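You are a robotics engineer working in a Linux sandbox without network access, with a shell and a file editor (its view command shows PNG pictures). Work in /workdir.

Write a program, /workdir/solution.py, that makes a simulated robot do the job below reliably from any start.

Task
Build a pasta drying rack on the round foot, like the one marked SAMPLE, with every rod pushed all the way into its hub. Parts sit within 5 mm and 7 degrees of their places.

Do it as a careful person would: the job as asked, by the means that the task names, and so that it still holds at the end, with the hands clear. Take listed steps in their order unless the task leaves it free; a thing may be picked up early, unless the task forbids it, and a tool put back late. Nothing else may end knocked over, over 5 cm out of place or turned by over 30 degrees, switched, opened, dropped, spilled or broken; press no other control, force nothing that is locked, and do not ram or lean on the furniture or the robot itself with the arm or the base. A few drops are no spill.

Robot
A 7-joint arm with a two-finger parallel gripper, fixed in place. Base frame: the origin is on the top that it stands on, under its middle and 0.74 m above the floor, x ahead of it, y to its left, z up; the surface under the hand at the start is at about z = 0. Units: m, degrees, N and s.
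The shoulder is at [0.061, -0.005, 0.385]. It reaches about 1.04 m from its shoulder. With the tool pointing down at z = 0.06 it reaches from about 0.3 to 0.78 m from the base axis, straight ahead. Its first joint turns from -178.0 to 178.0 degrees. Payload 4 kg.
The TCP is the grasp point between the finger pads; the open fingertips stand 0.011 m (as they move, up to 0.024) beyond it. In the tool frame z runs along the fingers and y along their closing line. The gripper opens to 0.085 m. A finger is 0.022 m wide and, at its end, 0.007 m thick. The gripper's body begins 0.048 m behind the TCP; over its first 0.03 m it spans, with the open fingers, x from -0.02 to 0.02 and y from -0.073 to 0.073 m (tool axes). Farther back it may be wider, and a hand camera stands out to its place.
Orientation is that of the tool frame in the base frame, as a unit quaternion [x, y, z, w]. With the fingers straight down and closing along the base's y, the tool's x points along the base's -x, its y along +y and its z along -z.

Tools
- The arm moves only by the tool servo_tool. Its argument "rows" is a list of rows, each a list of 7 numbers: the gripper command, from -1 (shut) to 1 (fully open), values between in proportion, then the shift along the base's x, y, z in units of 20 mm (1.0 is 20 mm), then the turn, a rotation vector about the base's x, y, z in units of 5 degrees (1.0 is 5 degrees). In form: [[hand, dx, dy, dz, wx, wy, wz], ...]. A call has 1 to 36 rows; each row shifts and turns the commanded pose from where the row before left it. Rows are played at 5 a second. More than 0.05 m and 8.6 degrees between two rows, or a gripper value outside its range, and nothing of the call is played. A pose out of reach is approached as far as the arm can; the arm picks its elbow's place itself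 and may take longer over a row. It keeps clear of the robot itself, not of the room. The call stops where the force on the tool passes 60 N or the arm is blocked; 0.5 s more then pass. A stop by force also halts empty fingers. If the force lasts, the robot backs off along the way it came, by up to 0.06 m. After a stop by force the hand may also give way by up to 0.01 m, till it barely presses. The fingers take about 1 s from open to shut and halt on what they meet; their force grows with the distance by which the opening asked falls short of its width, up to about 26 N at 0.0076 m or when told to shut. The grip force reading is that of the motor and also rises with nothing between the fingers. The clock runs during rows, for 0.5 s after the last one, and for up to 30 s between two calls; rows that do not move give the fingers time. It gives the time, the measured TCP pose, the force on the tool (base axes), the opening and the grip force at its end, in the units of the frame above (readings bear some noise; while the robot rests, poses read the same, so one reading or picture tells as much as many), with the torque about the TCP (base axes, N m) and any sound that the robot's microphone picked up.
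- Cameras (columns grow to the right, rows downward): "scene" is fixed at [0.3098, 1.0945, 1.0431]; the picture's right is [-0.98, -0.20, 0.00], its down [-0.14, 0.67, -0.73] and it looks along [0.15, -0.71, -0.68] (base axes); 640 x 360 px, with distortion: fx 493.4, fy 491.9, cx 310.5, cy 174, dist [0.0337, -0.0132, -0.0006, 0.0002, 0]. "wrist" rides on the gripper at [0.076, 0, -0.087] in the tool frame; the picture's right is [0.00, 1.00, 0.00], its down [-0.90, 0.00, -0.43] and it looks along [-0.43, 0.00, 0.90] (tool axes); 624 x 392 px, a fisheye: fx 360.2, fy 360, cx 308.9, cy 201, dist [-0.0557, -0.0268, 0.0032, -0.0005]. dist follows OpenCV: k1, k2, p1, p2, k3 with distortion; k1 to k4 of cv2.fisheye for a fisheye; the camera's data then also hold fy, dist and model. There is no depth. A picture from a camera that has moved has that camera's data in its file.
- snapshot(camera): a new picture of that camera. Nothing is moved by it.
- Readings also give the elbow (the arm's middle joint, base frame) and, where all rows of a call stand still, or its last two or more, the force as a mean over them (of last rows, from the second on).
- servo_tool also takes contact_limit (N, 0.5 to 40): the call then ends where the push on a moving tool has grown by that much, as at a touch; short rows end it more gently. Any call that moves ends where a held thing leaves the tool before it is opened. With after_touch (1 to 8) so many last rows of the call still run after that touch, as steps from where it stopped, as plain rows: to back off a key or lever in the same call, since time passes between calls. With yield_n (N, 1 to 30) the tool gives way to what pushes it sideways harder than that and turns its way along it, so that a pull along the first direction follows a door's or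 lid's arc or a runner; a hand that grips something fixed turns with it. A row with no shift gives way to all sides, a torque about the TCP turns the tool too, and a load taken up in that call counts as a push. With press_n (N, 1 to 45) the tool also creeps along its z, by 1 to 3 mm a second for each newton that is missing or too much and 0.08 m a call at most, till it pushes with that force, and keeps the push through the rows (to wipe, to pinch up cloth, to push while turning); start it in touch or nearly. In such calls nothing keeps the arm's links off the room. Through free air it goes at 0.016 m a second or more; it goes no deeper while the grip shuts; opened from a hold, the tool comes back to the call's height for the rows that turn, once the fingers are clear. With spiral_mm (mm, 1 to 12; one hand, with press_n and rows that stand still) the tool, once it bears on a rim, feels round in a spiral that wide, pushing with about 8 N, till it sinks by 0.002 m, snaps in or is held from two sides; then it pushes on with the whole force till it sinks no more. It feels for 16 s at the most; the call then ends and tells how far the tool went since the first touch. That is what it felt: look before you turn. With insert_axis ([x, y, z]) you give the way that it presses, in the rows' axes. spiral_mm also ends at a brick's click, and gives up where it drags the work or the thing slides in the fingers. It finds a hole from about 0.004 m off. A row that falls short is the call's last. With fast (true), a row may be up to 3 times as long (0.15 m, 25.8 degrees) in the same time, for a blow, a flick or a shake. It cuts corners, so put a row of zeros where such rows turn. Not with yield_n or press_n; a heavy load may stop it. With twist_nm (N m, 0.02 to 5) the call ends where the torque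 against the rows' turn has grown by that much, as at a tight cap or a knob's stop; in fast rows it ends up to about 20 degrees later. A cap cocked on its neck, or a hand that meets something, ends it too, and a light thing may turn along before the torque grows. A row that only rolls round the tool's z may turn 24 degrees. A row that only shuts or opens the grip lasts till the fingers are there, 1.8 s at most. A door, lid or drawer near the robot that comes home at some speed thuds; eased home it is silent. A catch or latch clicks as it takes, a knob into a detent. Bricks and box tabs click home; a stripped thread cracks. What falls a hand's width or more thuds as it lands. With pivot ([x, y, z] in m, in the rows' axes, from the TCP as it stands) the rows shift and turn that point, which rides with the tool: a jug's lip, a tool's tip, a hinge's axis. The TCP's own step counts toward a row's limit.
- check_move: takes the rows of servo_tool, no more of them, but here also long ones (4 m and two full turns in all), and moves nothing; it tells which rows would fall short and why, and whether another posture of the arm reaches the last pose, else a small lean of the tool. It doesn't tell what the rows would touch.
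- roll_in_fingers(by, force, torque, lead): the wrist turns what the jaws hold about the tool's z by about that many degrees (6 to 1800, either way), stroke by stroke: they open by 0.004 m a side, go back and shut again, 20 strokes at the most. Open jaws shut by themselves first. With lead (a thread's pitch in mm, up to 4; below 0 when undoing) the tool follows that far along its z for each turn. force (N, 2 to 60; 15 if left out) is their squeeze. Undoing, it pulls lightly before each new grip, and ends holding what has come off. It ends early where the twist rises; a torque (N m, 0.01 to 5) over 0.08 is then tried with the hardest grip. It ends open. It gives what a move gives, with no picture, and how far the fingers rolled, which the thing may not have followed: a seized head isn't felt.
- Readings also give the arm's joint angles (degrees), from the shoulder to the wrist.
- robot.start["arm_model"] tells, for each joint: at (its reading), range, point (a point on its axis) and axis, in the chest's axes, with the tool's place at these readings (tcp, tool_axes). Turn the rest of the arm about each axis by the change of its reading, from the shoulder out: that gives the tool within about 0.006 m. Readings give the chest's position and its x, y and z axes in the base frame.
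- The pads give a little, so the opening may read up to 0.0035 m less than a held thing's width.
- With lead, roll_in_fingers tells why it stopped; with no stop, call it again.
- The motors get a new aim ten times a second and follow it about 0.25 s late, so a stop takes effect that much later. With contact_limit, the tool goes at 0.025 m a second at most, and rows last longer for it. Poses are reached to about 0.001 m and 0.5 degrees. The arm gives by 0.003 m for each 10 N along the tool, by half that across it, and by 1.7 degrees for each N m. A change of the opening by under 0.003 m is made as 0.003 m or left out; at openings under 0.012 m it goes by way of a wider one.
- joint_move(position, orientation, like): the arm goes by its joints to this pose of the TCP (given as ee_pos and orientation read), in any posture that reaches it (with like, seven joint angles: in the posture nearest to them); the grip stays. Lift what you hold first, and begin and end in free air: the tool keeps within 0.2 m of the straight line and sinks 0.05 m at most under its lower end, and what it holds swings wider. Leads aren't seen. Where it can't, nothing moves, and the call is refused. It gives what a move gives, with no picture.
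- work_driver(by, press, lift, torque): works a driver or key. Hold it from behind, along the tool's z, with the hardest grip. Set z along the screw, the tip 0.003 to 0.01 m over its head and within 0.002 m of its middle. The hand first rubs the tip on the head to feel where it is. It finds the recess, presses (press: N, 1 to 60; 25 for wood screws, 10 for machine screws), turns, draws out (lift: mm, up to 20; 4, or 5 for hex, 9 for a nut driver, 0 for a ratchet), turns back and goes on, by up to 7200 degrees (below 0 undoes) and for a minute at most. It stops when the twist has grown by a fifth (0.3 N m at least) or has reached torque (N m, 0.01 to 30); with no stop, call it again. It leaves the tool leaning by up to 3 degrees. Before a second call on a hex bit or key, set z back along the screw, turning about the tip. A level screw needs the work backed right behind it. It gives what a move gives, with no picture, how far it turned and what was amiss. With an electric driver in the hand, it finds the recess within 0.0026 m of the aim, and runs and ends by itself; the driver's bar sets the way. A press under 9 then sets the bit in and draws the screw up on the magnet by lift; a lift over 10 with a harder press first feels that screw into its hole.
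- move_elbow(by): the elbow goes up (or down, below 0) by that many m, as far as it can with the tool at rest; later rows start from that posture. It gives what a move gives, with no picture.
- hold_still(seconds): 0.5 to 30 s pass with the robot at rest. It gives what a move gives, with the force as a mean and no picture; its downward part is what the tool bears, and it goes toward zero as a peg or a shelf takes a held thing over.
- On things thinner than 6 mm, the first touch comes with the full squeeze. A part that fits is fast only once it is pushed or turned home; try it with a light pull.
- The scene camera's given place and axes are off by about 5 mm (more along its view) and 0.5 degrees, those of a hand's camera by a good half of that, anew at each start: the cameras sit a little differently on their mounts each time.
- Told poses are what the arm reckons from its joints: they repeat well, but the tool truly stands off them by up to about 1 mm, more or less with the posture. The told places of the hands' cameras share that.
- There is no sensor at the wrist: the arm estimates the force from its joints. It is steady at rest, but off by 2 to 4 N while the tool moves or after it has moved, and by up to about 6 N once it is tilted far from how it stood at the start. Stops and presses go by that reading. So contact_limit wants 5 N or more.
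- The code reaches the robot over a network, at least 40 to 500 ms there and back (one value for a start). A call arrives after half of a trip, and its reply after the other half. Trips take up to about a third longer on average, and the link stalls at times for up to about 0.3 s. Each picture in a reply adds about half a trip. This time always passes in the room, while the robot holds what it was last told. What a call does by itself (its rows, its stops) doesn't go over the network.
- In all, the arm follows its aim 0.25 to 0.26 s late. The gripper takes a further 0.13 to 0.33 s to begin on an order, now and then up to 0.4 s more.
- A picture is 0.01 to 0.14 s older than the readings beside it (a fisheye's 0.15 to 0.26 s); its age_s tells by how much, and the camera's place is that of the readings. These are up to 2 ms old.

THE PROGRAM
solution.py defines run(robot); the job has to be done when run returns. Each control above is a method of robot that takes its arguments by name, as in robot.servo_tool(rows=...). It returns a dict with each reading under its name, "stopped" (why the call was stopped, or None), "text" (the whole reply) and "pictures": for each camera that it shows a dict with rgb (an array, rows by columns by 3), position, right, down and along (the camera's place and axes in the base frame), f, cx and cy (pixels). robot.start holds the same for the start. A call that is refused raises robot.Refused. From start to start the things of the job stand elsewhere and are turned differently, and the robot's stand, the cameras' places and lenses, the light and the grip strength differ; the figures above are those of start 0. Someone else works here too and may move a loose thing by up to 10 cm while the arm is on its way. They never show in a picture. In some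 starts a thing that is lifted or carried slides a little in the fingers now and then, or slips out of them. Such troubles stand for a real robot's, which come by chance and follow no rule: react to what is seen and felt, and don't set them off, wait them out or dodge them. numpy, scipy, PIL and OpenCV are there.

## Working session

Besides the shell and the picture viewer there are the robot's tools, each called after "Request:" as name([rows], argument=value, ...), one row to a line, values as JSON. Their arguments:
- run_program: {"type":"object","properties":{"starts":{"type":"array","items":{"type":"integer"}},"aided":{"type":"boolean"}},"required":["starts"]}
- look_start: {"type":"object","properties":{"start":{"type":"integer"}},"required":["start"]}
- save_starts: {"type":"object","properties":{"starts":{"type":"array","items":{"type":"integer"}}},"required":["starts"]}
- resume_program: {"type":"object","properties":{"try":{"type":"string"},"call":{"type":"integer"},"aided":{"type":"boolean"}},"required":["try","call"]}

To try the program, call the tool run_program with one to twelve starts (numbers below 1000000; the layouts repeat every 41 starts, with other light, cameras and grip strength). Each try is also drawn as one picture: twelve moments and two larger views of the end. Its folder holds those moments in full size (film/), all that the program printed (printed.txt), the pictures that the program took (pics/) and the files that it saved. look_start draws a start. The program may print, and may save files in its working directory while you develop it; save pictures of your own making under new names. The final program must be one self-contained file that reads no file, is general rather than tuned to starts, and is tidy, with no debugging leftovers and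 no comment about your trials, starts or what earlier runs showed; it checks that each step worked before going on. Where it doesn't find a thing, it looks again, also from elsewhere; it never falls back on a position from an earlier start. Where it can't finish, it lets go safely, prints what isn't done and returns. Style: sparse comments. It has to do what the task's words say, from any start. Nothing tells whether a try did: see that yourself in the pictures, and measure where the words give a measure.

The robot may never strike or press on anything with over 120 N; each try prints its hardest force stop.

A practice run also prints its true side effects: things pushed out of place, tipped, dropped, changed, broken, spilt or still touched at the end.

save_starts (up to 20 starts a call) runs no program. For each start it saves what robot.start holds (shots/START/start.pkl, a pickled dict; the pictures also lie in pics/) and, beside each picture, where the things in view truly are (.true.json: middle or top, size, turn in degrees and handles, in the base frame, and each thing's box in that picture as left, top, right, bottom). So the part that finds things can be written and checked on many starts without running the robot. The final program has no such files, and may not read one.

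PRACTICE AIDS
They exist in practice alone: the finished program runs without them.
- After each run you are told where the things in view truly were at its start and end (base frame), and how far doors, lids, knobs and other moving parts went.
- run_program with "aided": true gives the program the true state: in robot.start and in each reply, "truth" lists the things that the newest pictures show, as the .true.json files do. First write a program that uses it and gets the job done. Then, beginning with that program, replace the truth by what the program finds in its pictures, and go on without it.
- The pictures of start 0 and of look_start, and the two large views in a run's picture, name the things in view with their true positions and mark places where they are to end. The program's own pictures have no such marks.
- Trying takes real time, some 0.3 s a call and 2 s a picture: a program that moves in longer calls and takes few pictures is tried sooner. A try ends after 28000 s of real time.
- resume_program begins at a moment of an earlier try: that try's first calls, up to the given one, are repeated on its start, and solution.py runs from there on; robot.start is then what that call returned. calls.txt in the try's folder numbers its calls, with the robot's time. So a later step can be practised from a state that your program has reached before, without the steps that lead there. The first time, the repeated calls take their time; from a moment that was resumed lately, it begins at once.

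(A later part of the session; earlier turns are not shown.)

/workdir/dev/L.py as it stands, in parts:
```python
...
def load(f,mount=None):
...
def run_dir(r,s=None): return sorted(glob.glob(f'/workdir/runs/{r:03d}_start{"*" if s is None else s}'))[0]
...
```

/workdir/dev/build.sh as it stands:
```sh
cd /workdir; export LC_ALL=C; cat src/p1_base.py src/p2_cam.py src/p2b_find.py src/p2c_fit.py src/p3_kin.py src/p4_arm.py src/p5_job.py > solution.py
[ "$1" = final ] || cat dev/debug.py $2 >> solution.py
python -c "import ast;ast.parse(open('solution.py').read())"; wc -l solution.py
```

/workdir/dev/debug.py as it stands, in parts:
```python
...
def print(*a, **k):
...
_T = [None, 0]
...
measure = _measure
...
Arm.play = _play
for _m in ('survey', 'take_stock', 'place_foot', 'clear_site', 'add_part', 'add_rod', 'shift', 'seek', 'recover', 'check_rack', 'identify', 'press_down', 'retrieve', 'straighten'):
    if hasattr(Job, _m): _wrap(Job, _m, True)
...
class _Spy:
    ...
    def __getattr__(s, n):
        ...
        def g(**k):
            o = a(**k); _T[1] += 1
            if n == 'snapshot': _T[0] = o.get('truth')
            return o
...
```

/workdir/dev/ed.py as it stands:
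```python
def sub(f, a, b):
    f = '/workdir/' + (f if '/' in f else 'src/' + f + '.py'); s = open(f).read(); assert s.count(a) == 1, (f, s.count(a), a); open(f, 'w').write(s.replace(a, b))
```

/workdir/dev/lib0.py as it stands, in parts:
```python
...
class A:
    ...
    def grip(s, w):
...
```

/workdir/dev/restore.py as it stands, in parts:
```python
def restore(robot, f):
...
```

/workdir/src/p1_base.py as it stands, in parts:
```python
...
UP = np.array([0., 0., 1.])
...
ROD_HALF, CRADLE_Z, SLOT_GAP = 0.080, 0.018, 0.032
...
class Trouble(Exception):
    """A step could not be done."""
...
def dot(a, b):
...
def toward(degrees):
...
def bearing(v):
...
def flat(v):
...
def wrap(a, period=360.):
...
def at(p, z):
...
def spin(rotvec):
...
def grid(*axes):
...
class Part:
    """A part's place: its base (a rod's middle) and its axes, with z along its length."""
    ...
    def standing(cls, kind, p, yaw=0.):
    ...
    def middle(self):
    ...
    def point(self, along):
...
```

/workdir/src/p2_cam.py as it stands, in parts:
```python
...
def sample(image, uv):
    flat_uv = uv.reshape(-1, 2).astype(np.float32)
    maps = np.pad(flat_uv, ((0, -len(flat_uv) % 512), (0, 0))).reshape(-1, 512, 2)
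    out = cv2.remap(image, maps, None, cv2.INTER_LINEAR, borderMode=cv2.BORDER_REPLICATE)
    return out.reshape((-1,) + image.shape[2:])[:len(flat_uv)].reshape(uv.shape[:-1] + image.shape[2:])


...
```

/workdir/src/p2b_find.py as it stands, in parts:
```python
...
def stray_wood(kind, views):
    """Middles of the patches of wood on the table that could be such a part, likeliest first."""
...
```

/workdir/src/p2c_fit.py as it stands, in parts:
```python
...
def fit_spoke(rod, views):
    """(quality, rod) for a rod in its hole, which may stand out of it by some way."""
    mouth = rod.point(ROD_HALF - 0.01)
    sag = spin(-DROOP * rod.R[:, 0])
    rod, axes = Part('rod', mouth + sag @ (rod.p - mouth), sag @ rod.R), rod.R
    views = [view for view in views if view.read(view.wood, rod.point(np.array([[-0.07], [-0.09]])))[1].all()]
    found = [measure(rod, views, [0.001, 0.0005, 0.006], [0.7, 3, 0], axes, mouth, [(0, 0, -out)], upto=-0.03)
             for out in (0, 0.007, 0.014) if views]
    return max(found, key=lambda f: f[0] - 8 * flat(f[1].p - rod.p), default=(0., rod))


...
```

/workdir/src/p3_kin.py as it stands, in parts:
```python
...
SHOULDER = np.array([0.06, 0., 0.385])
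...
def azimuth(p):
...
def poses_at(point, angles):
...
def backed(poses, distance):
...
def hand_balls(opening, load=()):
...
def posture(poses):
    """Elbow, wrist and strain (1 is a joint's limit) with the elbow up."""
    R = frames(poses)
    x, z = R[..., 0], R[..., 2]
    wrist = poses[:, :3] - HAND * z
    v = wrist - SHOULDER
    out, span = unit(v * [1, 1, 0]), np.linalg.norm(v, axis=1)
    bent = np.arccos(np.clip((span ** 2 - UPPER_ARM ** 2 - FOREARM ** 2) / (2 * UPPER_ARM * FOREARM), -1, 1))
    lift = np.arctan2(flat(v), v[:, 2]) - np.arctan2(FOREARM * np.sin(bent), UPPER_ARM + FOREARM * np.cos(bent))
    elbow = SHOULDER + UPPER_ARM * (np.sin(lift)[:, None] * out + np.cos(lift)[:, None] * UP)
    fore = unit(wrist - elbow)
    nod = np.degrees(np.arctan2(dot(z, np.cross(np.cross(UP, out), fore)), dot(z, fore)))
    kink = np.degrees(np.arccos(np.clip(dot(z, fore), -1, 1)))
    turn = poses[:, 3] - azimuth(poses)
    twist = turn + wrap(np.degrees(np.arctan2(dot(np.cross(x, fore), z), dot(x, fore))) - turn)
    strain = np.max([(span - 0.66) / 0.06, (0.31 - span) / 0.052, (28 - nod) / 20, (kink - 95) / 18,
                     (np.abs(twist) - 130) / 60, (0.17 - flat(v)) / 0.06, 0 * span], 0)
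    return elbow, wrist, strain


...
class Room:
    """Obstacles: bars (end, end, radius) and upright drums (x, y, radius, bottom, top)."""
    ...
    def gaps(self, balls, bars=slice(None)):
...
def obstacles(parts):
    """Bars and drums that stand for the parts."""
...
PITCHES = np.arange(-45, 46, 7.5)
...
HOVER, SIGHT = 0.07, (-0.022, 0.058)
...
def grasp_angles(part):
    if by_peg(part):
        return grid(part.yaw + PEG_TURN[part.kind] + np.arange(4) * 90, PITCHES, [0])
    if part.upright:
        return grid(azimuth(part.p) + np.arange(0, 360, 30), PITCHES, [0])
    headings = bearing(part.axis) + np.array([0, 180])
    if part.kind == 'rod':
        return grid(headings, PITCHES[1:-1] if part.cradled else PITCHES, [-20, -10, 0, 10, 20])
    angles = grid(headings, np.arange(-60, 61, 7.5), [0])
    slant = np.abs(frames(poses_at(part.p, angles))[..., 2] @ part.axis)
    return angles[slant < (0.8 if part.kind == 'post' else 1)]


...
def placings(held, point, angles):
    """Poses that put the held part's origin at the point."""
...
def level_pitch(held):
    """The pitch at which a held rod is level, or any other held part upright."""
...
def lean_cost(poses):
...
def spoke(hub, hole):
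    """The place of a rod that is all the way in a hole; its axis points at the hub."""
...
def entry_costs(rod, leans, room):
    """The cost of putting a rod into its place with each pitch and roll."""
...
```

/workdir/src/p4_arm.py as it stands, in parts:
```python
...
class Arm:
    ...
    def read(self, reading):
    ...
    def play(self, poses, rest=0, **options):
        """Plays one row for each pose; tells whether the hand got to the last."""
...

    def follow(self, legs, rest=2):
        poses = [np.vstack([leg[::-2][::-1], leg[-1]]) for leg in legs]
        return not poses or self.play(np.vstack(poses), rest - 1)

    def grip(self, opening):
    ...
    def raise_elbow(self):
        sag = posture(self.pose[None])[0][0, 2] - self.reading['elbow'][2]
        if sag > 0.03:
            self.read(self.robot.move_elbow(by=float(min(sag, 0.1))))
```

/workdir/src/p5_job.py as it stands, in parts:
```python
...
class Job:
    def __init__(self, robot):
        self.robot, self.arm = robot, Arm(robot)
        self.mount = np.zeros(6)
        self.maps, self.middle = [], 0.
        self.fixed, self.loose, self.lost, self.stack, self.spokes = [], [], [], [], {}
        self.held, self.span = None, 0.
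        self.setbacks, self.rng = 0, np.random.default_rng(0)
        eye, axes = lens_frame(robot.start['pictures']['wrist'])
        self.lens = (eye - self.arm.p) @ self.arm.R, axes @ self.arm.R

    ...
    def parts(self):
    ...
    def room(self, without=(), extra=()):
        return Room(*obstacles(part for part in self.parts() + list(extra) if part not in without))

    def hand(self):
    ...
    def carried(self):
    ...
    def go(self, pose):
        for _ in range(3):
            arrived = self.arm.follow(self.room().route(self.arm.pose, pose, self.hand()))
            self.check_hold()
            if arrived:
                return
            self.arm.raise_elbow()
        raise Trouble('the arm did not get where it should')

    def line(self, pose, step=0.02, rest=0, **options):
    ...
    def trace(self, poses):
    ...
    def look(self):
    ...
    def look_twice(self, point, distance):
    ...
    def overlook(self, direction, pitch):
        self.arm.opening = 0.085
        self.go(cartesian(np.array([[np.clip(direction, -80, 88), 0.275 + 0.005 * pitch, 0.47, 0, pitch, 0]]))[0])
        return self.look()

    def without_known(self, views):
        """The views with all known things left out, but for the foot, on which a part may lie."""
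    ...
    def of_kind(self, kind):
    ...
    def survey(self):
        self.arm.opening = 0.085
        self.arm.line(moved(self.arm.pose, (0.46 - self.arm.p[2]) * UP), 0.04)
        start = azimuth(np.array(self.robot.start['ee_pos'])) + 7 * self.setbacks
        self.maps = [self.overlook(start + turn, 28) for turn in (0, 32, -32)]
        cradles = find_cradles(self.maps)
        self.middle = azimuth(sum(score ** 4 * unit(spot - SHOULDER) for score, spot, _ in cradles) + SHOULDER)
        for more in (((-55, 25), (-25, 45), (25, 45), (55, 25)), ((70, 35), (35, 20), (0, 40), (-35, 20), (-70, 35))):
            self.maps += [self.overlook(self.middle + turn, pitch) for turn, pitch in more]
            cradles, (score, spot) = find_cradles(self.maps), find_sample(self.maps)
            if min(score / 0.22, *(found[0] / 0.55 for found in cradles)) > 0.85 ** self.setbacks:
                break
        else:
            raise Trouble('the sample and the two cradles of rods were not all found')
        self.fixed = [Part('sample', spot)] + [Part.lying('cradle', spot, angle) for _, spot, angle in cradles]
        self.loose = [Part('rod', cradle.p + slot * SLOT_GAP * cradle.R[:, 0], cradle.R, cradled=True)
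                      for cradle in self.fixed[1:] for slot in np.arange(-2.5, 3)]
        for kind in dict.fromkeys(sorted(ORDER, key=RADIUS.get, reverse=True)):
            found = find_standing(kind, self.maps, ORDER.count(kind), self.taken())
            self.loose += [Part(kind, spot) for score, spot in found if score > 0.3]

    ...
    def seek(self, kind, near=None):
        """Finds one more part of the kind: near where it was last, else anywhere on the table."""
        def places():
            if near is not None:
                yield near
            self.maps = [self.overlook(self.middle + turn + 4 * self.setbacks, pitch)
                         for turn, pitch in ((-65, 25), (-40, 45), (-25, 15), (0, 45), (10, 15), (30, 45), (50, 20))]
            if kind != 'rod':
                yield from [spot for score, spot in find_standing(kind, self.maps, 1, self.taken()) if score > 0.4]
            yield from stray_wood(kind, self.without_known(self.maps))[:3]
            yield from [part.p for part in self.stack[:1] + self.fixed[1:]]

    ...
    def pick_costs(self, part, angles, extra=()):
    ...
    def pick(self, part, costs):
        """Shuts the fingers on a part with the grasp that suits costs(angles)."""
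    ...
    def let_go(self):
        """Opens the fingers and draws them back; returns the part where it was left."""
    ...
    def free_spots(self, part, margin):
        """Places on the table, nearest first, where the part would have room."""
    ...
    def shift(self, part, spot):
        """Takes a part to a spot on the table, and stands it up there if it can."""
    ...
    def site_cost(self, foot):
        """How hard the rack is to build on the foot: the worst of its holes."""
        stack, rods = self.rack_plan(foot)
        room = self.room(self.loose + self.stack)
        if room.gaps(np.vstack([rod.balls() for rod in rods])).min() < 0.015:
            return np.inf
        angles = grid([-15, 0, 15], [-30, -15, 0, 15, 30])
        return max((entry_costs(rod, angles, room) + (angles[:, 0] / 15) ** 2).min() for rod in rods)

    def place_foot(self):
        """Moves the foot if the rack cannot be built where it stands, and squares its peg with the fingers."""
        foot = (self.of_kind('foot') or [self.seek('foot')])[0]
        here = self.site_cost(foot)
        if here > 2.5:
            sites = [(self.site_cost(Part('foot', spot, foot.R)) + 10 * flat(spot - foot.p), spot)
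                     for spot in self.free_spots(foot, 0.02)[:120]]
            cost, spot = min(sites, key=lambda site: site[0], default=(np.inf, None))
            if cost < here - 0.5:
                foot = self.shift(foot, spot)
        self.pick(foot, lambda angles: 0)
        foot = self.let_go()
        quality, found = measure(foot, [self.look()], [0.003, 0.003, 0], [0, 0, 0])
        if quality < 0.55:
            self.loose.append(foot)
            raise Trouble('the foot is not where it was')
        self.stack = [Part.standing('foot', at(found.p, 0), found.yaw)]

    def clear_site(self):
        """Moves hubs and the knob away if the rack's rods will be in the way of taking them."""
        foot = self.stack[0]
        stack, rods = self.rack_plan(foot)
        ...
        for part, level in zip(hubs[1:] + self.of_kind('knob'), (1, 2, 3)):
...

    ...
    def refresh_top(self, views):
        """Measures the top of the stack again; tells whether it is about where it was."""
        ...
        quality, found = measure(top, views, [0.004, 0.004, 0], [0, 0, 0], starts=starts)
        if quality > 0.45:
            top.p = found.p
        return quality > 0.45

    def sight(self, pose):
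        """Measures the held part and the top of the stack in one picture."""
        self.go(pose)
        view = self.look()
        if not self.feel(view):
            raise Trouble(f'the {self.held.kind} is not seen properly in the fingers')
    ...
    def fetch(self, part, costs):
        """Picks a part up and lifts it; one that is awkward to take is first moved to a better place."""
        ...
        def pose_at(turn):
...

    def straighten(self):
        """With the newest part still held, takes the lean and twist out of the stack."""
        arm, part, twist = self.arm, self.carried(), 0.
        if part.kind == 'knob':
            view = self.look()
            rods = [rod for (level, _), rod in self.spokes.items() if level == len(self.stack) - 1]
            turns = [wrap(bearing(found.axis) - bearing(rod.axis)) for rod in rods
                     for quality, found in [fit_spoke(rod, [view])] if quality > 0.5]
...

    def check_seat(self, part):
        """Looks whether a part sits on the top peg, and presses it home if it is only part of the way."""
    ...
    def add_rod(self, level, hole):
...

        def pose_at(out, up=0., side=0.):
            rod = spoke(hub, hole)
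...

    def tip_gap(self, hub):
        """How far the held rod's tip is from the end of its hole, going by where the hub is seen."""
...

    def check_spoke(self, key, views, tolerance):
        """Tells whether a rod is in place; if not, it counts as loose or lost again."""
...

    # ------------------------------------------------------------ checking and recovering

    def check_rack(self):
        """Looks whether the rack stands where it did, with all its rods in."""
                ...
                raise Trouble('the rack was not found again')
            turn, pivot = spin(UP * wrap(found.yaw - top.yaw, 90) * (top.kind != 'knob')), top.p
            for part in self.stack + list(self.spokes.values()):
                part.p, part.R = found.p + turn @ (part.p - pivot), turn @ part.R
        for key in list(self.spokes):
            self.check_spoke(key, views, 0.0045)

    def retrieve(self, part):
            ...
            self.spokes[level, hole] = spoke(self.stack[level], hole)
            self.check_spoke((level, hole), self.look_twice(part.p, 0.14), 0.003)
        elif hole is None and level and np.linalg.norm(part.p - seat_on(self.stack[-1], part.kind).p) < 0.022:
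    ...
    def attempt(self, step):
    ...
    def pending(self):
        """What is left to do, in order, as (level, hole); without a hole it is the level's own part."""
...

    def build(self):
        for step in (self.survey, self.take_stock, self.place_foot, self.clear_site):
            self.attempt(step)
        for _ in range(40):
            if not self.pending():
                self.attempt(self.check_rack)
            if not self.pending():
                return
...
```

View /workdir/pics/lay.png

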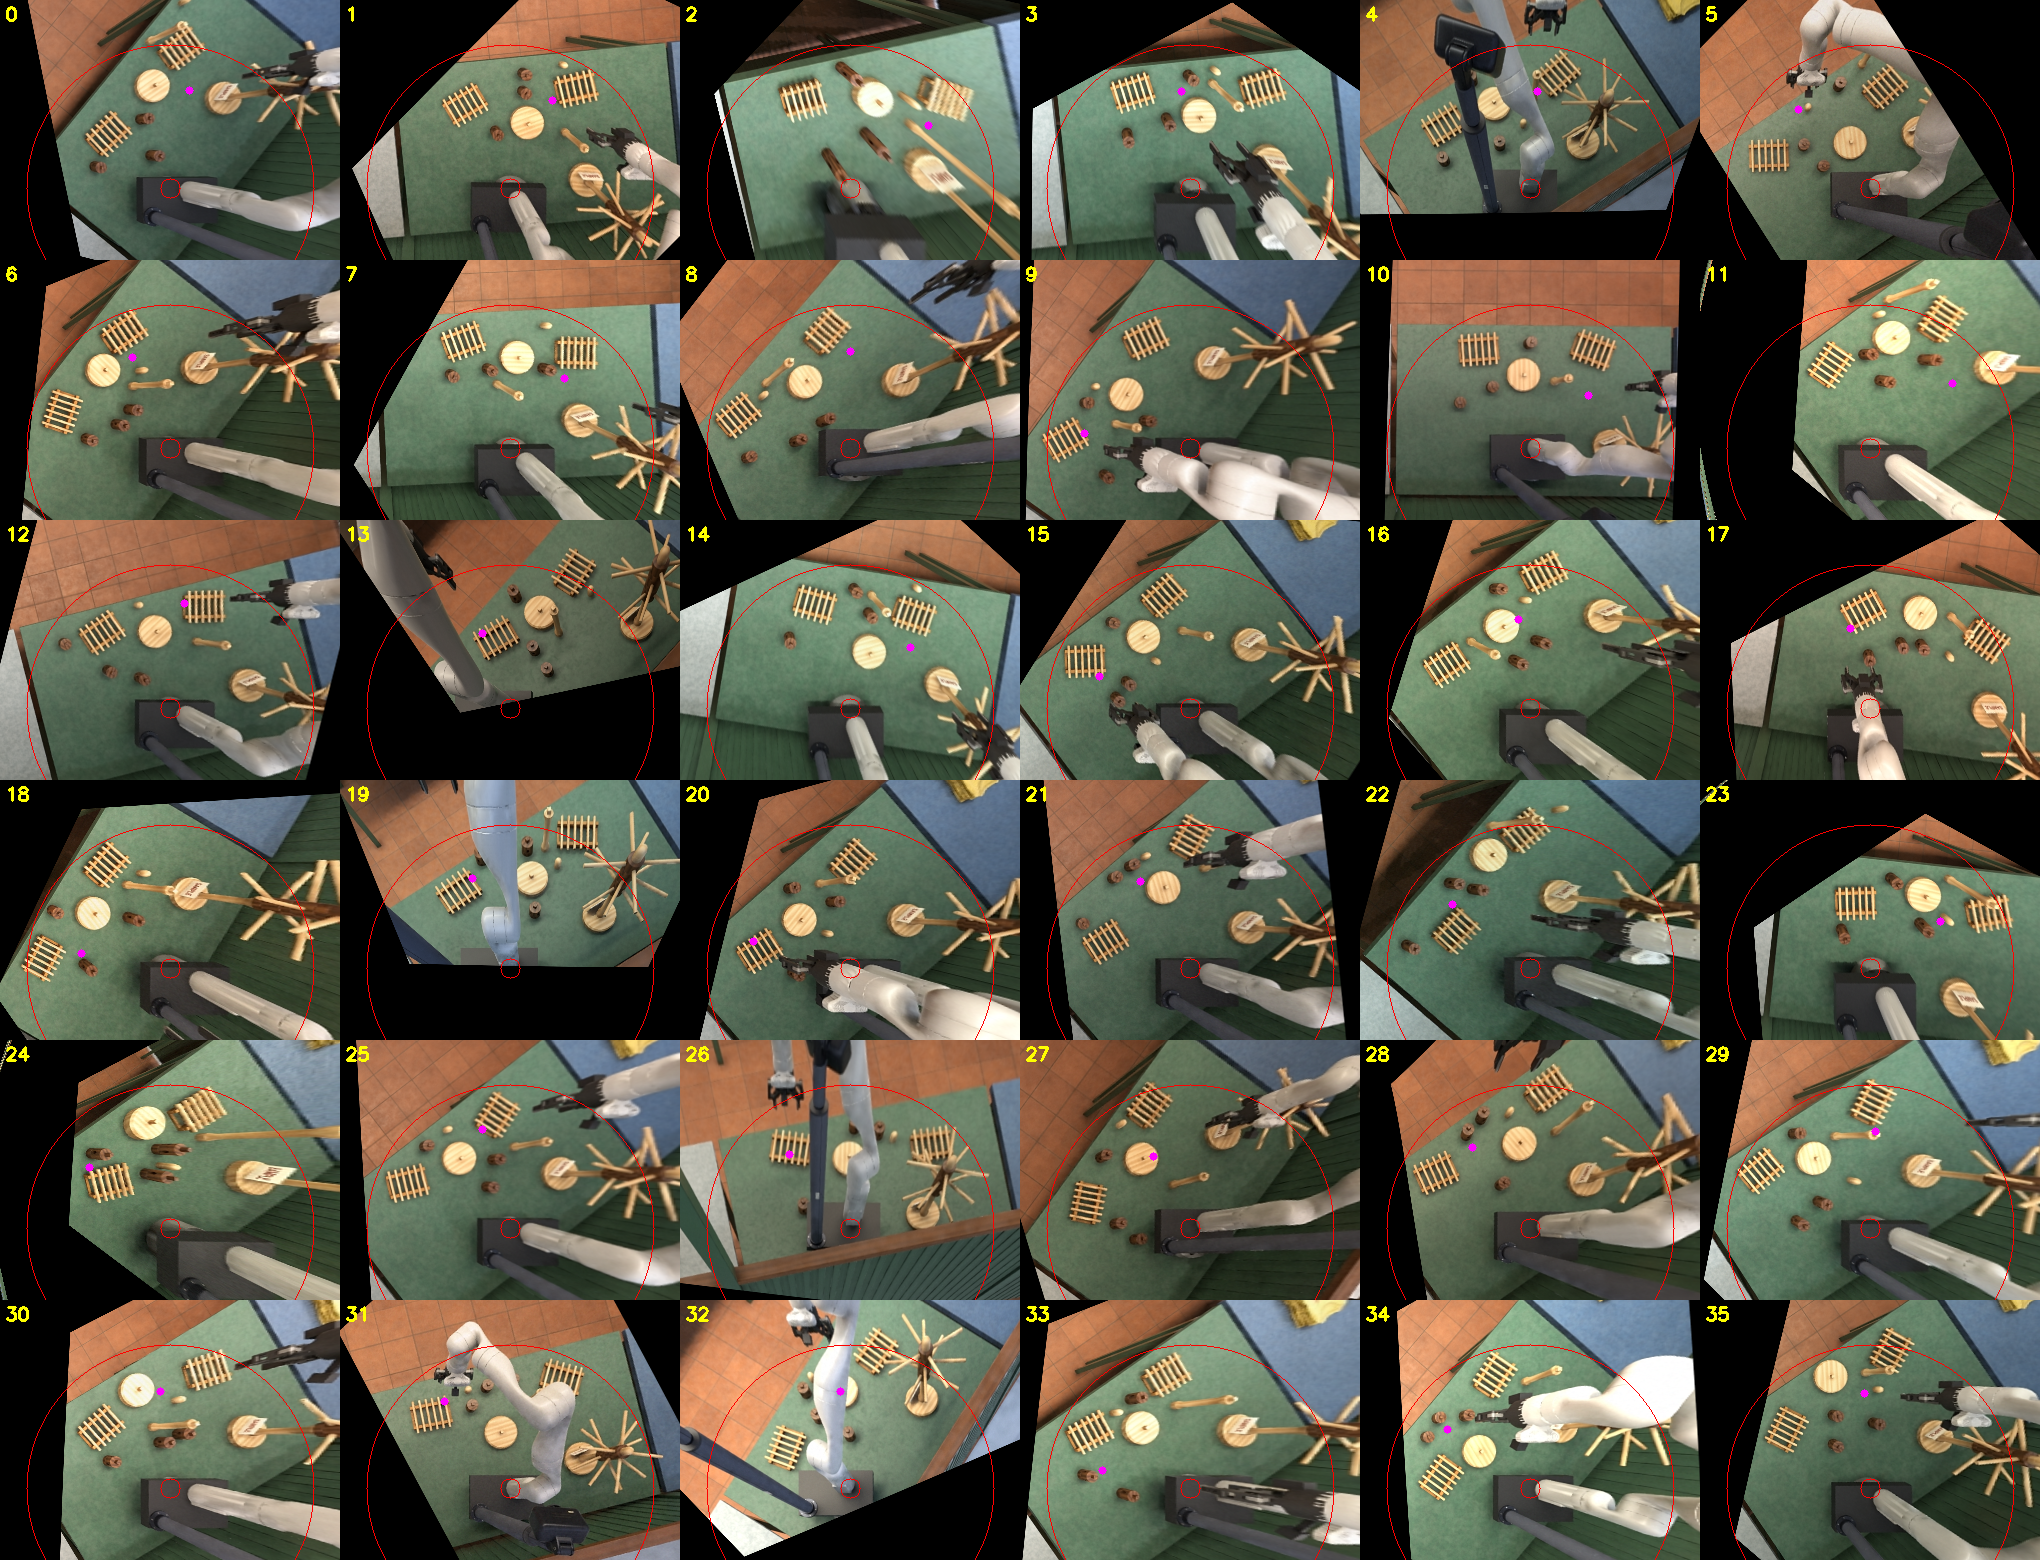

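```bash
cd /workdir && cp -r src src_v1 && python - <<'E'
exec(open('dev/ed.py').read())
# empty sample guard
sub('p2_cam', "maps = np.pad(flat_uv, ((0, -len(flat_uv) % 512), (0, 0)))", "maps = np.pad(flat_uv, ((0, 512 - len(flat_uv) % 512), (0, 0)))")
# posture
sub('p3_kin', """    strain = np.max([(span - 0.66) / 0.06, (0.31 - span) / 0.052, (28 - nod) / 20, (kink - 95) / 18,
                     (np.abs(twist) - 130) / 60, (0.17 - flat(v)) / 0.06, 0 * span], 0)""",
"""    # The wrist may pass through its straight position only within the plane of the arm.
    nod = np.where((np.abs(dot(z, np.cross(UP, out))) < 0.05) & (nod > -30), np.maximum(nod, 9), nod)
    strain = np.max([(span - 0.66) / 0.068, (0.31 - span) / 0.052, (28 - nod) / 20, (kink - 95) / 18, (np.abs(twist) - 130) / 60,
                     (0.17 - flat(v)) / 0.06, (8 - np.degrees(lift)) / 20, 0 * span], 0)""")
sub('p3_kin', "return grid(azimuth(part.p) + np.arange(0, 360, 30), PITCHES, [0])", "return grid(azimuth(part.p) + np.arange(0, 360, 30), np.r_[PITCHES, 52.5, 60], [0])")
sub('p4_arm', """        poses = [np.vstack([leg[::-2][::-1], leg[-1]]) for leg in legs]
        return not poses or self.play(np.vstack(poses), rest - 1)
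""", """        \"\"\"Plays a route in stages, between which the elbow is kept from swinging out.\"\"\"
        poses = np.vstack([np.vstack([leg[::-2][::-1], leg[-1]]) for leg in legs] or [self.pose])
        stages = np.array_split(poses, len(poses) // 16 + 1)
        for stage in stages:
            arrived = self.play(stage, rest=int(stage is stages[-1]))
            self.raise_elbow()
            if not arrived:
                return False
        return True
""")
sub('p4_arm', "def follow(self, legs, rest=2):", "def follow(self, legs):")
sub('p4_arm', """        if sag > 0.03:
            self.read(self.robot.move_elbow(by=float(min(sag, 0.1))))""", """        if sag > 0.012 and not self.reading['stopped']:
            self.read(self.robot.move_elbow(by=float(min(sag, 0.1))))""")
sub('p5_job', """            if arrived:
                return
            self.arm.raise_elbow()
        raise Trouble('the arm did not get where it should')""", """            if arrived:
                return
            if self.arm.reading['stopped']:
                break
        raise Trouble('the arm did not get where it should')""")
# keep out of the unseen room behind the robot
sub('p5_job', """        return Room(*obstacles(part for part in self.parts() + list(extra) if part not in without))
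""", """        bars, drums = obstacles(part for part in self.parts() + list(extra) if part not in without)
        behind_the_robot = [*(SHOULDER - 2.18 * toward(self.middle))[:2], 2., 0., 2.]
        return Room(bars, drums + [behind_the_robot])
""")
sub('p5_job', "self.maps, self.middle = [], 0.", "self.maps, self.middle = [], azimuth(self.arm.p)")
sub('p5_job', "0.275 + 0.005 * pitch, 0.47, 0, pitch, 0]", "0.35 + 0.005 * pitch, 0.47, 0, pitch, 0]")
sub('p5_job', "self.overlook(start + turn, 28) for turn", "self.overlook(start + turn, 23) for turn")
sub('p5_job', "(((-55, 25), (-25, 45), (25, 45), (55, 25)), ((70, 35), (35, 20), (0, 40), (-35, 20), (-70, 35)))", "(((-55, 20), (-25, 40), (25, 40), (55, 20)), ((70, 30), (35, 15), (0, 35), (-35, 15), (-70, 30)))")
sub('p5_job', "((-65, 25), (-40, 45), (-25, 15), (0, 45), (10, 15), (30, 45), (50, 20))", "((-60, 20), (-40, 40), (-25, 10), (0, 40), (10, 10), (30, 40), (50, 15))")
sub('p5_job', """        self.fixed = [Part('sample', spot)]""", """        self.middle = np.mean([azimuth(found[1]) for found in cradles])
        self.fixed = [Part('sample', spot)]""")
sub('p5_job', """            yield from stray_wood(kind, self.without_known(self.maps))[:3]
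""", """            yield from [spot for spot in stray_wood(kind, self.without_known(self.maps))
                        if (spot - SHOULDER) @ toward(self.middle) > 0.03][:3]
""")
# site
sub('p5_job', """        if room.gaps(np.vstack([rod.balls() for rod in rods])).min() < 0.015:""", """        if room.gaps(np.vstack([Part('rod', rod.point(-0.045), rod.R).balls() for rod in rods])).min() < 0.015:""")
# rack follows its top
sub('p5_job', """        if quality > 0.45:
            top.p = found.p
        return quality > 0.45
""", """        if quality > 0.45:
            self.rack_moved(found.p)
        return quality > 0.45

    def rack_moved(self, top_place, turn=0.):
        pivot, R = self.stack[-1].p, spin(UP * turn)
        for part in self.stack + list(self.spokes.values()):
            part.p, part.R = top_place + R @ (part.p - pivot), R @ part.R
""")
sub('p5_job', """            turn, pivot = spin(UP * wrap(found.yaw - top.yaw, 90) * (top.kind != 'knob')), top.p
            for part in self.stack + list(self.spokes.values()):
                part.p, part.R = found.p + turn @ (part.p - pivot), turn @ part.R
""", """            self.rack_moved(found.p, wrap(found.yaw - top.yaw, 90) * (top.kind != 'knob'))
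""")
s=open('src/p5_job.py').read()
a=s.index('    def straighten(self):'); b=s.index('    def check_seat(')
s=s[:a]+'''    def straighten(self):
        """With the newest part still held, takes the lean out of the stack."""
        lean = at(self.stack[0].p - self.carried().p, 0)
        lean *= np.clip(flat(lean) - 0.001, 0, 0.005) / (flat(lean) + 1e-9)
        self.line(placings(self.held, self.carried().p + lean + 0.0005 * UP, [self.arm.pose[3:]])[0], 0.002, rest=1)

'''+s[b:]
a=s.index('        def pose_at(out, up=0., side=0.):'); b=s.index('    def tip_gap(')
s=s[:a]+'''        def pose_at(out, up=0., side=0., dip=0.):
            rod, nose = spoke(hub, hole), ROD_HALF - 0.01
            angles = [[bearing(rod.axis), level_pitch(self.held) - dip, roll]]
            return placings(Part('rod', self.held.point(nose)), rod.point(nose - out) + up * UP + side * rod.R[:, 0], angles)[0]

        if started:
            self.pick(started[0], lambda angles: np.where(toward(angles[:, 0]) @ home.axis > 0, 0, np.inf))
            roll = self.arm.pose[5]
            self.draw_out(pose_at)
        else:
            self.fetch(min(self.of_kind('rod') or [self.seek('rod')], key=rating), costs)
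        for side, dip in ((0, 2), (0, 3), (0.002, 1), (-0.002, 2), (0, 0)):
            cost = entry_costs(home, grid([level_pitch(self.held)], rolls), room)
            if np.isinf(cost.min()):
                raise Trouble('the rod sits badly in the fingers')
            roll = rolls[cost.argmin()]
            if self.enter_hole(hub, pose_at, side) and self.push_home(hub, pose_at, dip):
                break
            self.draw_out(pose_at)
        else:
            raise Trouble('a rod did not go into its hole')
        self.line(pose_at(-0.0005, dip=-1.5), 0.002, rest=1)
        self.let_go()
        self.spokes[level, hole] = spoke(hub, hole)
        view = self.look()
        self.refresh_top([view])
        if not self.check_spoke((level, hole), [view]):
            raise Trouble('a rod did not stay in its hole')

    def enter_hole(self, hub, pose_at, side):
        """Leans the rod's tip on the hub under the hole and slides it up till the hub slips over it."""
        self.sight(pose_at(*SIGHT))
        self.line(pose_at(0.034, SIGHT[1] - 0.01))
        self.line(pose_at(0.028, -0.003, side), 0.015, rest=2)
        way = [(out, -3) for out in (24, 20, 17, 15)] + [(15, up) for up in np.arange(-2.5, 3.1, 0.5)] + [(14, 1.5), (13, 0)]
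        self.trace([pose_at(out / 1000, up / 1000, side) for out, up in way])
        return self.tip_gap(hub) < 0.0165

    def push_home(self, hub, pose_at, dip):
        """Pushes the rod to the end of its hole, rocking it so that it does not bind.

        The rod dips at its tip because the stack leans away from the push.
        """
        out = 0.013
        for rock, end in ((0.001, -0.002), (0.002, -0.003)):
            outs = np.r_[np.linspace(out, end, 13), np.full(4, end)]
            self.trace([pose_at(o, rock * np.sin(np.pi / 4 * k) - 0.0002, dip=dip) for k, o in enumerate(outs)])
            if self.tip_gap(hub) < 0.0018:
                return True
            out = 0.004
        return False

    def draw_out(self, pose_at):
        self.trace([pose_at(o, 0.001 * np.sin(np.pi / 4 * k)) for k, o in enumerate(np.linspace(0.004, 0.024, 9))
                    if (self.arm.pose - pose_at(o))[:3] @ toward(self.arm.pose[3]) > 0] + [pose_at(0.03), pose_at(0.04)])
        self.line(pose_at(0.04, SIGHT[1] - 0.01))

'''+s[b:]
a=s.index('    def check_spoke('); b=s.index('    # ------------------------------------------------------------ checking and recovering')
s=s[:a]+'''    def check_spoke(self, key, views):
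        """Tells whether a rod is all the way in; if not, it counts as loose or lost again."""
        for last in (False, True):
            home = spoke(self.stack[key[0]], key[1])
            quality, rod = fit_spoke(home, views)
            if quality > 0.5 and (home.p - rod.p) @ home.axis < 0.0027:
                self.spokes[key] = rod
                return True
            if not last:
                views = self.look_twice(at(home.p, self.stack[-1].middle[2]), 0.16)
                self.refresh_top(views)
        del self.spokes[key]
        if quality > 0.5:
            self.loose.append(rod)
        else:
            self.lost.append(home)
        return False

    def true_up(self, key):
        """Brings a rod that has swung sideways in its hole back in line, by all but shutting the fingers on its end."""
        arm, rod, home = self.arm, self.spokes[key], spoke(self.stack[key[0]], key[1])
        end = at(home.point(0.008 - ROD_HALF), rod.point(-ROD_HALF)[2])
        poses = backed(poses_at(end, grid(bearing(home.axis) + [0, 180], PITCHES, range(-30, 31, 10))), 0.013)
        room, balls = self.room([rod]), hand_balls(0.052)
        cost = np.max([room.cost(backed(poses, way), balls) for way in (0, 0.025, 0.05)], 0) + (poses[:, 5] / 25) ** 2
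        if np.isfinite(cost.min()):
            pose, arm.opening = poses[np.argmin(cost + lean_cost(poses) / 4)], 0.052
            self.go(backed(pose, 0.05))
            self.line(pose, 0.012, rest=2)
            arm.grip(0.014)
            arm.grip(0.03)
            self.line(backed(pose, 0.05), 0.012)

    def askew(self):
        return [key for key, rod in self.spokes.items() for home in [spoke(self.stack[key[0]], key[1])]
                if abs((rod.point(-ROD_HALF) - home.p) @ home.R[:, 0]) > 0.004]

'''+s[b:]
open('src/p5_job.py','w').write(s)
sub('p5_job', "self.check_spoke(key, views, 0.0045)", "self.check_spoke(key, views)")
sub('p5_job', "self.check_spoke((level, hole), self.look_twice(part.p, 0.14), 0.003)", "self.check_spoke((level, hole), [])")
sub('p5_job', """            if not self.pending():
                self.attempt(self.check_rack)
""", """            if not self.pending():
                self.attempt(self.finish)
""")
sub('p5_job', """    def build(self):
""", """    def finish(self):
        for rounds_left in (2, 1, 0):
            self.check_rack()
            if self.pending() or not (rounds_left and self.askew()):
                return
            for key in self.askew():
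                self.true_up(key)

    def build(self):
""")
sub('p2c_fit', """    found = [measure(rod, views, [0.001, 0.0005, 0.006], [0.7, 3, 0], axes, mouth, [(0, 0, -out)], upto=-0.03)
             for out in (0, 0.007, 0.014) if views]
    return max(found, key=lambda f: f[0] - 8 * flat(f[1].p - rod.p), default=(0., rod))""",
"""    found = [measure(rod, views, [0.001, 0.0005, 0.006], [0.7, 4, 0], axes, mouth, [(0, 0, -out, 0, swing) for swing in (0, 3.5, -3.5)],
                     upto=-0.03) for out in (0, 0.007, 0.014) if views]
    return max(found, key=lambda f: f[0] - 8 * abs((f[1].p - rod.p) @ rod.axis), default=(0., rod))""")
sub('dev/debug.py', "'retrieve', 'straighten'):", "'retrieve', 'straighten', 'true_up', 'draw_out'):")
sub('dev/debug.py', "            if n == 'snapshot': _T[0]", "            if n == 'move_elbow': print('    elbow', round(k['by'], 3), _J[0] and _J[0].arm.reading['joint angles'][:3], o['joint angles'][:3], o['stopped'])\n            if n == 'snapshot': _T[0]")
E
bash dev/build.sh; python - <<'E'
exec(open('/workdir/dev/L.py').read())
_J=[0]
exec(open('/workdir/dev/restore.py').read())
class R: pass
for r,s,n in [(24,0,18),(24,3,19),(24,14,19),(24,18,19),(24,34,19),(24,39,19),(19,10,19),(19,6,19)]:
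    rb=R(); rb.start=pickle.load(open(f'/workdir/shots/{s}/start.pkl','rb'))
    j=restore(rb,f'{run_dir(r,s)}/v{n}.pkl'); j.middle=np.mean([azimuth(c.p) for c in j.fixed[1:]])
    foot=(j.of_kind('foot')+j.stack)[0]; t=time.time()
    sites = [(j.site_cost(Part('foot', spot, foot.R)) + 10 * flat(spot - foot.p), spot) for spot in j.free_spots(foot, 0.02)[:120]]
    c,sp=min(sites,key=lambda x:x[0],default=(0,foot.p))
    print(s,'mid',round(j.middle),'r',flat(foot.p-SHOULDER).round(2),'here',round(j.site_cost(foot),2),'best',round(c,2),len(sites),flat(sp-SHOULDER).round(2),flat(sp-foot.p).round(2),round(time.time()-t,1))
    if s==0:
        k=j.of_kind('knob')[0]; A=grasp_angles(k); c=j.pick_costs(k,A); print(np.c_[A,c][np.isfinite(c)])
E
```

```text
1749 solution.py
0 mid 22 r 0.52 here inf best 1.13 120 0.52 0.04 1.0
[[ -4.7058  45.       0.       5.6114]
 [ -4.7058  52.5      0.       6.9   ]
 [ -4.7058  60.       0.       9.1858]
 [175.2942 -45.       0.       5.7838]]
3 mid -1 r 0.37 here 0.4 best 0.41 120 0.37 0.0 0.6
14 mid -9 r 0.3 here 0.6 best 0.63 120 0.3 0.0 1.1
18 mid 60 r 0.47 here 0.51 best 0.55 120 0.47 0.01 2.0
34 mid 51 r 0.3 here 0.4 best 0.5 117 0.31 0.01 0.6
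39 mid 41 r 0.24 here inf best 1.12 120 0.28 0.05 0.8
10 mid -3 r 0.35 here 0.56 best 0.61 120 0.36 0.0 0.8
6 mid 47 r 0.51 here 0.65 best 0.74 120 0.52 0.01 1.4
```

```bash
cd /workdir && python - <<'E'
exec(open('dev/ed.py').read())
sub('p5_job', "rod.point(-0.045), rod.R).balls() for rod in rods])).min() < 0.015", "rod.point(-0.04), rod.R).balls() for rod in rods])).min() < 0.01")
s=open('src/p5_job.py').read()
a=s.index('    def place_foot(self):'); b=s.index('    def clear_site(')
s=s[:a]+'''    def better_site(self, foot):
        here = self.site_cost(foot)
        spots = self.free_spots(foot, 0.02)[:120] if here > 2.5 else []
        costs = [self.site_cost(Part('foot', spot, foot.R)) + 5 * flat(spot - foot.p) for spot in spots]
        return spots[np.argmin(costs)] if min(costs, default=np.inf) < here - 0.5 else None

    def place_foot(self):
        """Squares the foot's peg with the fingers, and moves the foot if the rack cannot be built where it stands."""
        foot = (self.of_kind('foot') or [self.seek('foot')])[0]
        for last in (False, False, True):
            self.pick(foot, lambda angles: 0)
            quality, foot = measure(self.let_go(), [self.look()], [0.003, 0.003, 0], [0, 0, 0])
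            foot = Part.standing('foot', at(foot.p, 0), foot.yaw)
            self.loose.append(foot)
            if quality < 0.55:
                raise Trouble('the foot is not where it was')
            spot = None if last else self.better_site(foot)
            if spot is None:
                break
            foot = self.shift(foot, spot)
        self.stack = [self.loose.pop()]

'''+s[b:]
open('src/p5_job.py','w').write(s)
E
bash dev/build.sh
```

```text
1753 solution.py
```

Request:
run_program(starts=[0,3,18,39], aided=true)

```text
start 0: the program ran to its end; ended at 1288 s after 745 calls; force stops 0; side effects: none; picture: runs/028_start0/film.png
truly, at the start (base frame, m): round rack foot middle [0.569, 0.084, 0.02], turned 127.0 degrees; rack post middle [0.799, 0.087, 0.083], turned -57.0 degrees; rack hub middle [0.163, 0.368, 0.031], turned -126.0 degrees; drying rod middle [0.807, -0.126, 0.018], turned 127.0 degrees; drying rod middle [0.789, -0.102, 0.018], turned 127.0 degrees; drying rod middle [0.769, -0.076, 0.018], turned 127.0 degrees; drying rod middle [0.75, -0.05, 0.018], turned 127.0 degrees; rack hub middle [0.218, 0.081, 0.031], turned 21.0 degrees; drying rod middle [0.731, -0.025, 0.018], turned 127.0 degrees; drying rod middle [0.712, 0.001, 0.018], turned 127.0 degrees; drying rod middle [0.383, 0.25, 0.018], turned 133.0 degrees; drying rod middle [0.362, 0.274, 0.018], turned 133.0 degrees; rack hub middle [0.402, 0.132, 0.031], turned 47.0 degrees; drying rod middle [0.34, 0.297, 0.018], turned 133.0 degrees; drying rod middle [0.318, 0.32, 0.018], turned 133.0 degrees; drying rod middle [0.296, 0.344, 0.018], turned 133.0 degrees
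truly, at the end (base frame, m): round rack foot middle [0.535, 0.119, 0.02], turned 120.0 degrees; rack post middle [0.535, 0.12, 0.107], turned -150.0 degrees; rack hub middle [0.535, 0.12, 0.296], turned 179.0 degrees; drying rod middle [0.535, 0.031, 0.293], turned -180.0 degrees; drying rod middle [0.447, 0.12, 0.292], turned 91.0 degrees; drying rod middle [0.579, 0.196, 0.246], turned -29.0 degrees; drying rod middle [0.459, 0.165, 0.246], turned 60.0 degrees; rack hub middle [0.535, 0.12, 0.251], turned 59.0 degrees; drying rod middle [0.612, 0.163, 0.2], turned -60.0 degrees; drying rod middle [0.492, 0.196, 0.2], turned 30.0 degrees; drying rod middle [0.579, 0.043, 0.2], turned -151.0 degrees; drying rod middle [0.458, 0.076, 0.2], turned 120.0 degrees; rack hub middle [0.535, 0.12, 0.205], turned -61.0 degrees; drying rod middle [0.612, 0.075, 0.246], turned -119.0 degrees; drying rod middle [0.492, 0.042, 0.246], turned 152.0 degrees; drying rod middle [0.624, 0.12, 0.292], turned -89.0 degrees
Setback: the fingers missed the foot.
Setback: found no free way for the arm.
The rack is built.
END 1287.5 pics 157

start 3: the program ran to its end; ended at 1161 s after 637 calls; force stops 0; side effects: none; picture: runs/028_start3/film.png
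truly, at the start (base frame, m): round rack foot middle [0.431, -0.029, 0.02], turned 96.0 degrees; rack post middle [0.585, -0.102, 0.083], turned -140.0 degrees; rack hub middle [0.623, 0.016, 0.031], turned 21.0 degrees; drying rod middle [0.592, -0.419, 0.018], turned 106.0 degrees; drying rod middle [0.584, -0.39, 0.018], turned 106.0 degrees; drying rod middle [0.575, -0.359, 0.018], turned 106.0 degrees; drying rod middle [0.566, -0.329, 0.018], turned 106.0 degrees; rack hub middle [0.407, 0.127, 0.031], turned 136.0 degrees; drying rod middle [0.557, -0.298, 0.018], turned 106.0 degrees; drying rod middle [0.548, -0.267, 0.018], turned 106.0 degrees; drying rod middle [0.571, 0.221, 0.018], turned 107.0 degrees; drying rod middle [0.561, 0.252, 0.018], turned 107.0 degrees; rack hub middle [0.329, 0.325, 0.031], turned -17.0 degrees; drying rod middle [0.552, 0.282, 0.018], turned 107.0 degrees; drying rod middle [0.542, 0.313, 0.018], turned 107.0 degrees; drying rod middle [0.532, 0.343, 0.018], turned 107.0 degrees
truly, at the end (base frame, m): round rack foot middle [0.431, -0.029, 0.02], turned 98.0 degrees; rack post middle [0.432, -0.03, 0.107], turned -172.0 degrees; rack hub middle [0.432, -0.03, 0.251], turned 38.0 degrees; drying rod middle [0.514, -0.063, 0.292], turned -112.0 degrees; drying rod middle [0.399, -0.111, 0.292], turned 158.0 degrees; drying rod middle [0.379, 0.04, 0.246], turned 38.0 degrees; drying rod middle [0.501, 0.025, 0.246], turned -51.0 degrees; rack hub middle [0.432, -0.03, 0.205], turned -172.0 degrees; drying rod middle [0.421, 0.058, 0.2], turned 8.0 degrees; drying rod middle [0.52, -0.018, 0.2], turned -83.0 degrees; drying rod middle [0.344, -0.041, 0.2], turned 97.0 degrees; drying rod middle [0.444, -0.117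, 0.2], turned -173.0 degrees; rack hub middle [0.433, -0.03, 0.296], turned -22.0 degrees; drying rod middle [0.363, -0.084, 0.246], turned 127.0 degrees; drying rod middle [0.486, -0.1, 0.246], turned -142.0 degrees; drying rod middle [0.465, 0.053, 0.292], turned -21.0 degrees
Setback: the post slipped out of the fingers.
The rack is built.
END 1160.5 pics 134

start 18: the program ran to its end; ended at 1027 s after 504 calls; force stops 1, the hardest at 71 N; side effects: none; picture: runs/028_start18/film.png
truly, at the start (base frame, m): round rack foot middle [0.327, 0.385, 0.02], turned 42.0 degrees; rack post middle [0.468, 0.208, 0.083], turned 134.0 degrees; rack hub middle [0.059, 0.417, 0.031], turned -108.0 degrees; drying rod middle [0.63, 0.269, 0.018], turned 139.0 degrees; drying rod middle [0.607, 0.289, 0.018], turned 139.0 degrees; drying rod middle [0.583, 0.31, 0.018], turned 139.0 degrees; drying rod middle [0.559, 0.331, 0.018], turned 139.0 degrees; rack hub middle [0.301, 0.195, 0.031], turned -115.0 degrees; drying rod middle [0.535, 0.352, 0.018], turned 139.0 degrees; drying rod middle [0.511, 0.373, 0.018], turned 139.0 degrees; drying rod middle [0.169, 0.597, 0.018], turned 152.0 degrees; drying rod middle [0.141, 0.612, 0.018], turned 152.0 degrees; rack hub middle [0.337, 0.581, 0.031], turned -177.0 degrees; drying rod middle [0.113, 0.627, 0.018], turned 152.0 degrees; drying rod middle [0.084, 0.642, 0.018], turned 152.0 degrees; drying rod middle [0.056, 0.657, 0.018], turned 152.0 degrees
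truly, at the end (base frame, m): round rack foot middle [0.327, 0.385, 0.02], turned 41.0 degrees; rack post middle [0.328, 0.385, 0.107], turned 132.0 degrees; rack hub middle [0.328, 0.385, 0.297], turned -77.0 degrees; drying rod middle [0.481, 0.438, 0.009], turned -129.0 degrees; drying rod middle [0.384, 0.314, 0.199], turned -141.0 degrees; drying rod middle [0.265, 0.448, 0.2], turned 46.0 degrees; rack hub middle [0.327, 0.385, 0.205], turned -48.0 degrees; drying rod middle [0.669, 0.0, 0.006], turned 135.0 degrees; drying rod middle [0.397, 0.443, 0.199], turned -49.0 degrees; drying rod middle [0.35, 0.471, 0.246], turned -15.0 degrees; drying rod middle [0.238, 0.407, 0.245], turned 76.0 degrees; rack hub middle [0.327, 0.385, 0.251], turned -107.0 degrees; drying rod middle [0.113, 0.627, 0.018], turned 152.0 degrees; drying rod middle [0.085, 0.642, 0.018], turned 152.0 degrees; drying rod middle [0.057, 0.657, 0.018], turned 152.0 degrees; drying rod middle [0.028, 0.673, 0.018], turned 152.0 degrees
Setback: the hub slipped out of the fingers.
Setback: the arm did not get where it should.
Setback: the arm did not get where it should.
Setback: the rack was not found again.
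Setback: the fingers met something at the rod.
Setback: the rack was not found again.
Setback: the rack was not found again.
Setback: the rod sits badly in the fingers.
Giving up: too many setbacks.
Not in place: a rod of hub 1, a rod of hub 2, a rod of hub 2, a rod of hub 2, hub, a rod of hub 3, a rod of hub 3, a rod of hub 3, a rod of hub 3, knob.
END 1026.9 pics 151

start 39: the program ran to its end; ended at 1198 s after 662 calls; force stops 0; side effects: none; picture: runs/028_start39/film.png
truly, at the start (base frame, m): round rack foot middle [0.23, 0.168, 0.02], turned 12.0 degrees; rack post middle [0.5, 0.342, 0.083], turned 29.0 degrees; rack hub middle [0.47, 0.107, 0.031], turned 120.0 degrees; drying rod middle [0.755, 0.05, 0.018], turned 143.0 degrees; drying rod middle [0.731, 0.068, 0.018], turned 143.0 degrees; drying rod middle [0.705, 0.087, 0.018], turned 143.0 degrees; drying rod middle [0.68, 0.106, 0.018], turned 143.0 degrees; rack hub middle [0.307, 0.327, 0.031], turned 75.0 degrees; drying rod middle [0.654, 0.125, 0.018], turned 143.0 degrees; drying rod middle [0.628, 0.144, 0.018], turned 143.0 degrees; drying rod middle [0.263, 0.43, 0.018], turned 139.0 degrees; drying rod middle [0.239, 0.451, 0.018], turned 139.0 degrees; rack hub middle [0.381, 0.387, 0.031], turned 107.0 degrees; drying rod middle [0.215, 0.472, 0.018], turned 139.0 degrees; drying rod middle [0.19, 0.493, 0.018], turned 139.0 degrees; drying rod middle [0.166, 0.514, 0.018], turned 139.0 degrees
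truly, at the end (base frame, m): round rack foot middle [0.31, 0.166, 0.02], turned 21.0 degrees; rack post middle [0.311, 0.166, 0.107], turned 21.0 degrees; rack hub middle [0.31, 0.167, 0.251], turned 140.0 degrees; drying rod middle [0.398, 0.153, 0.292], turned -98.0 degrees; drying rod middle [0.224, 0.181, 0.292], turned 81.0 degrees; drying rod middle [0.298, 0.08, 0.292], turned 173.0 degrees; drying rod middle [0.243, 0.223, 0.246], turned 51.0 degrees; rack hub middle [0.311, 0.166, 0.205], turned 111.0 degrees; drying rod middle [0.368, 0.234, 0.246], turned -41.0 degrees; drying rod middle [0.281, 0.249, 0.2], turned 20.0 degrees; drying rod middle [0.393, 0.197, 0.2], turned -69.0 degrees; drying rod middle [0.229, 0.132, 0.2], turned 109.0 degrees; rack hub middle [0.311, 0.167, 0.296], turned 80.0 degrees; drying rod middle [0.341, 0.084, 0.2], turned -160.0 degrees; drying rod middle [0.253, 0.1, 0.246], turned 139.0 degrees; drying rod middle [0.378, 0.11, 0.247], turned -130.0 degrees
Setback: the fingers missed the hub.
Setback: a rod did not go into its hole.
The rack is built.
END 1198.1 pics 167
```

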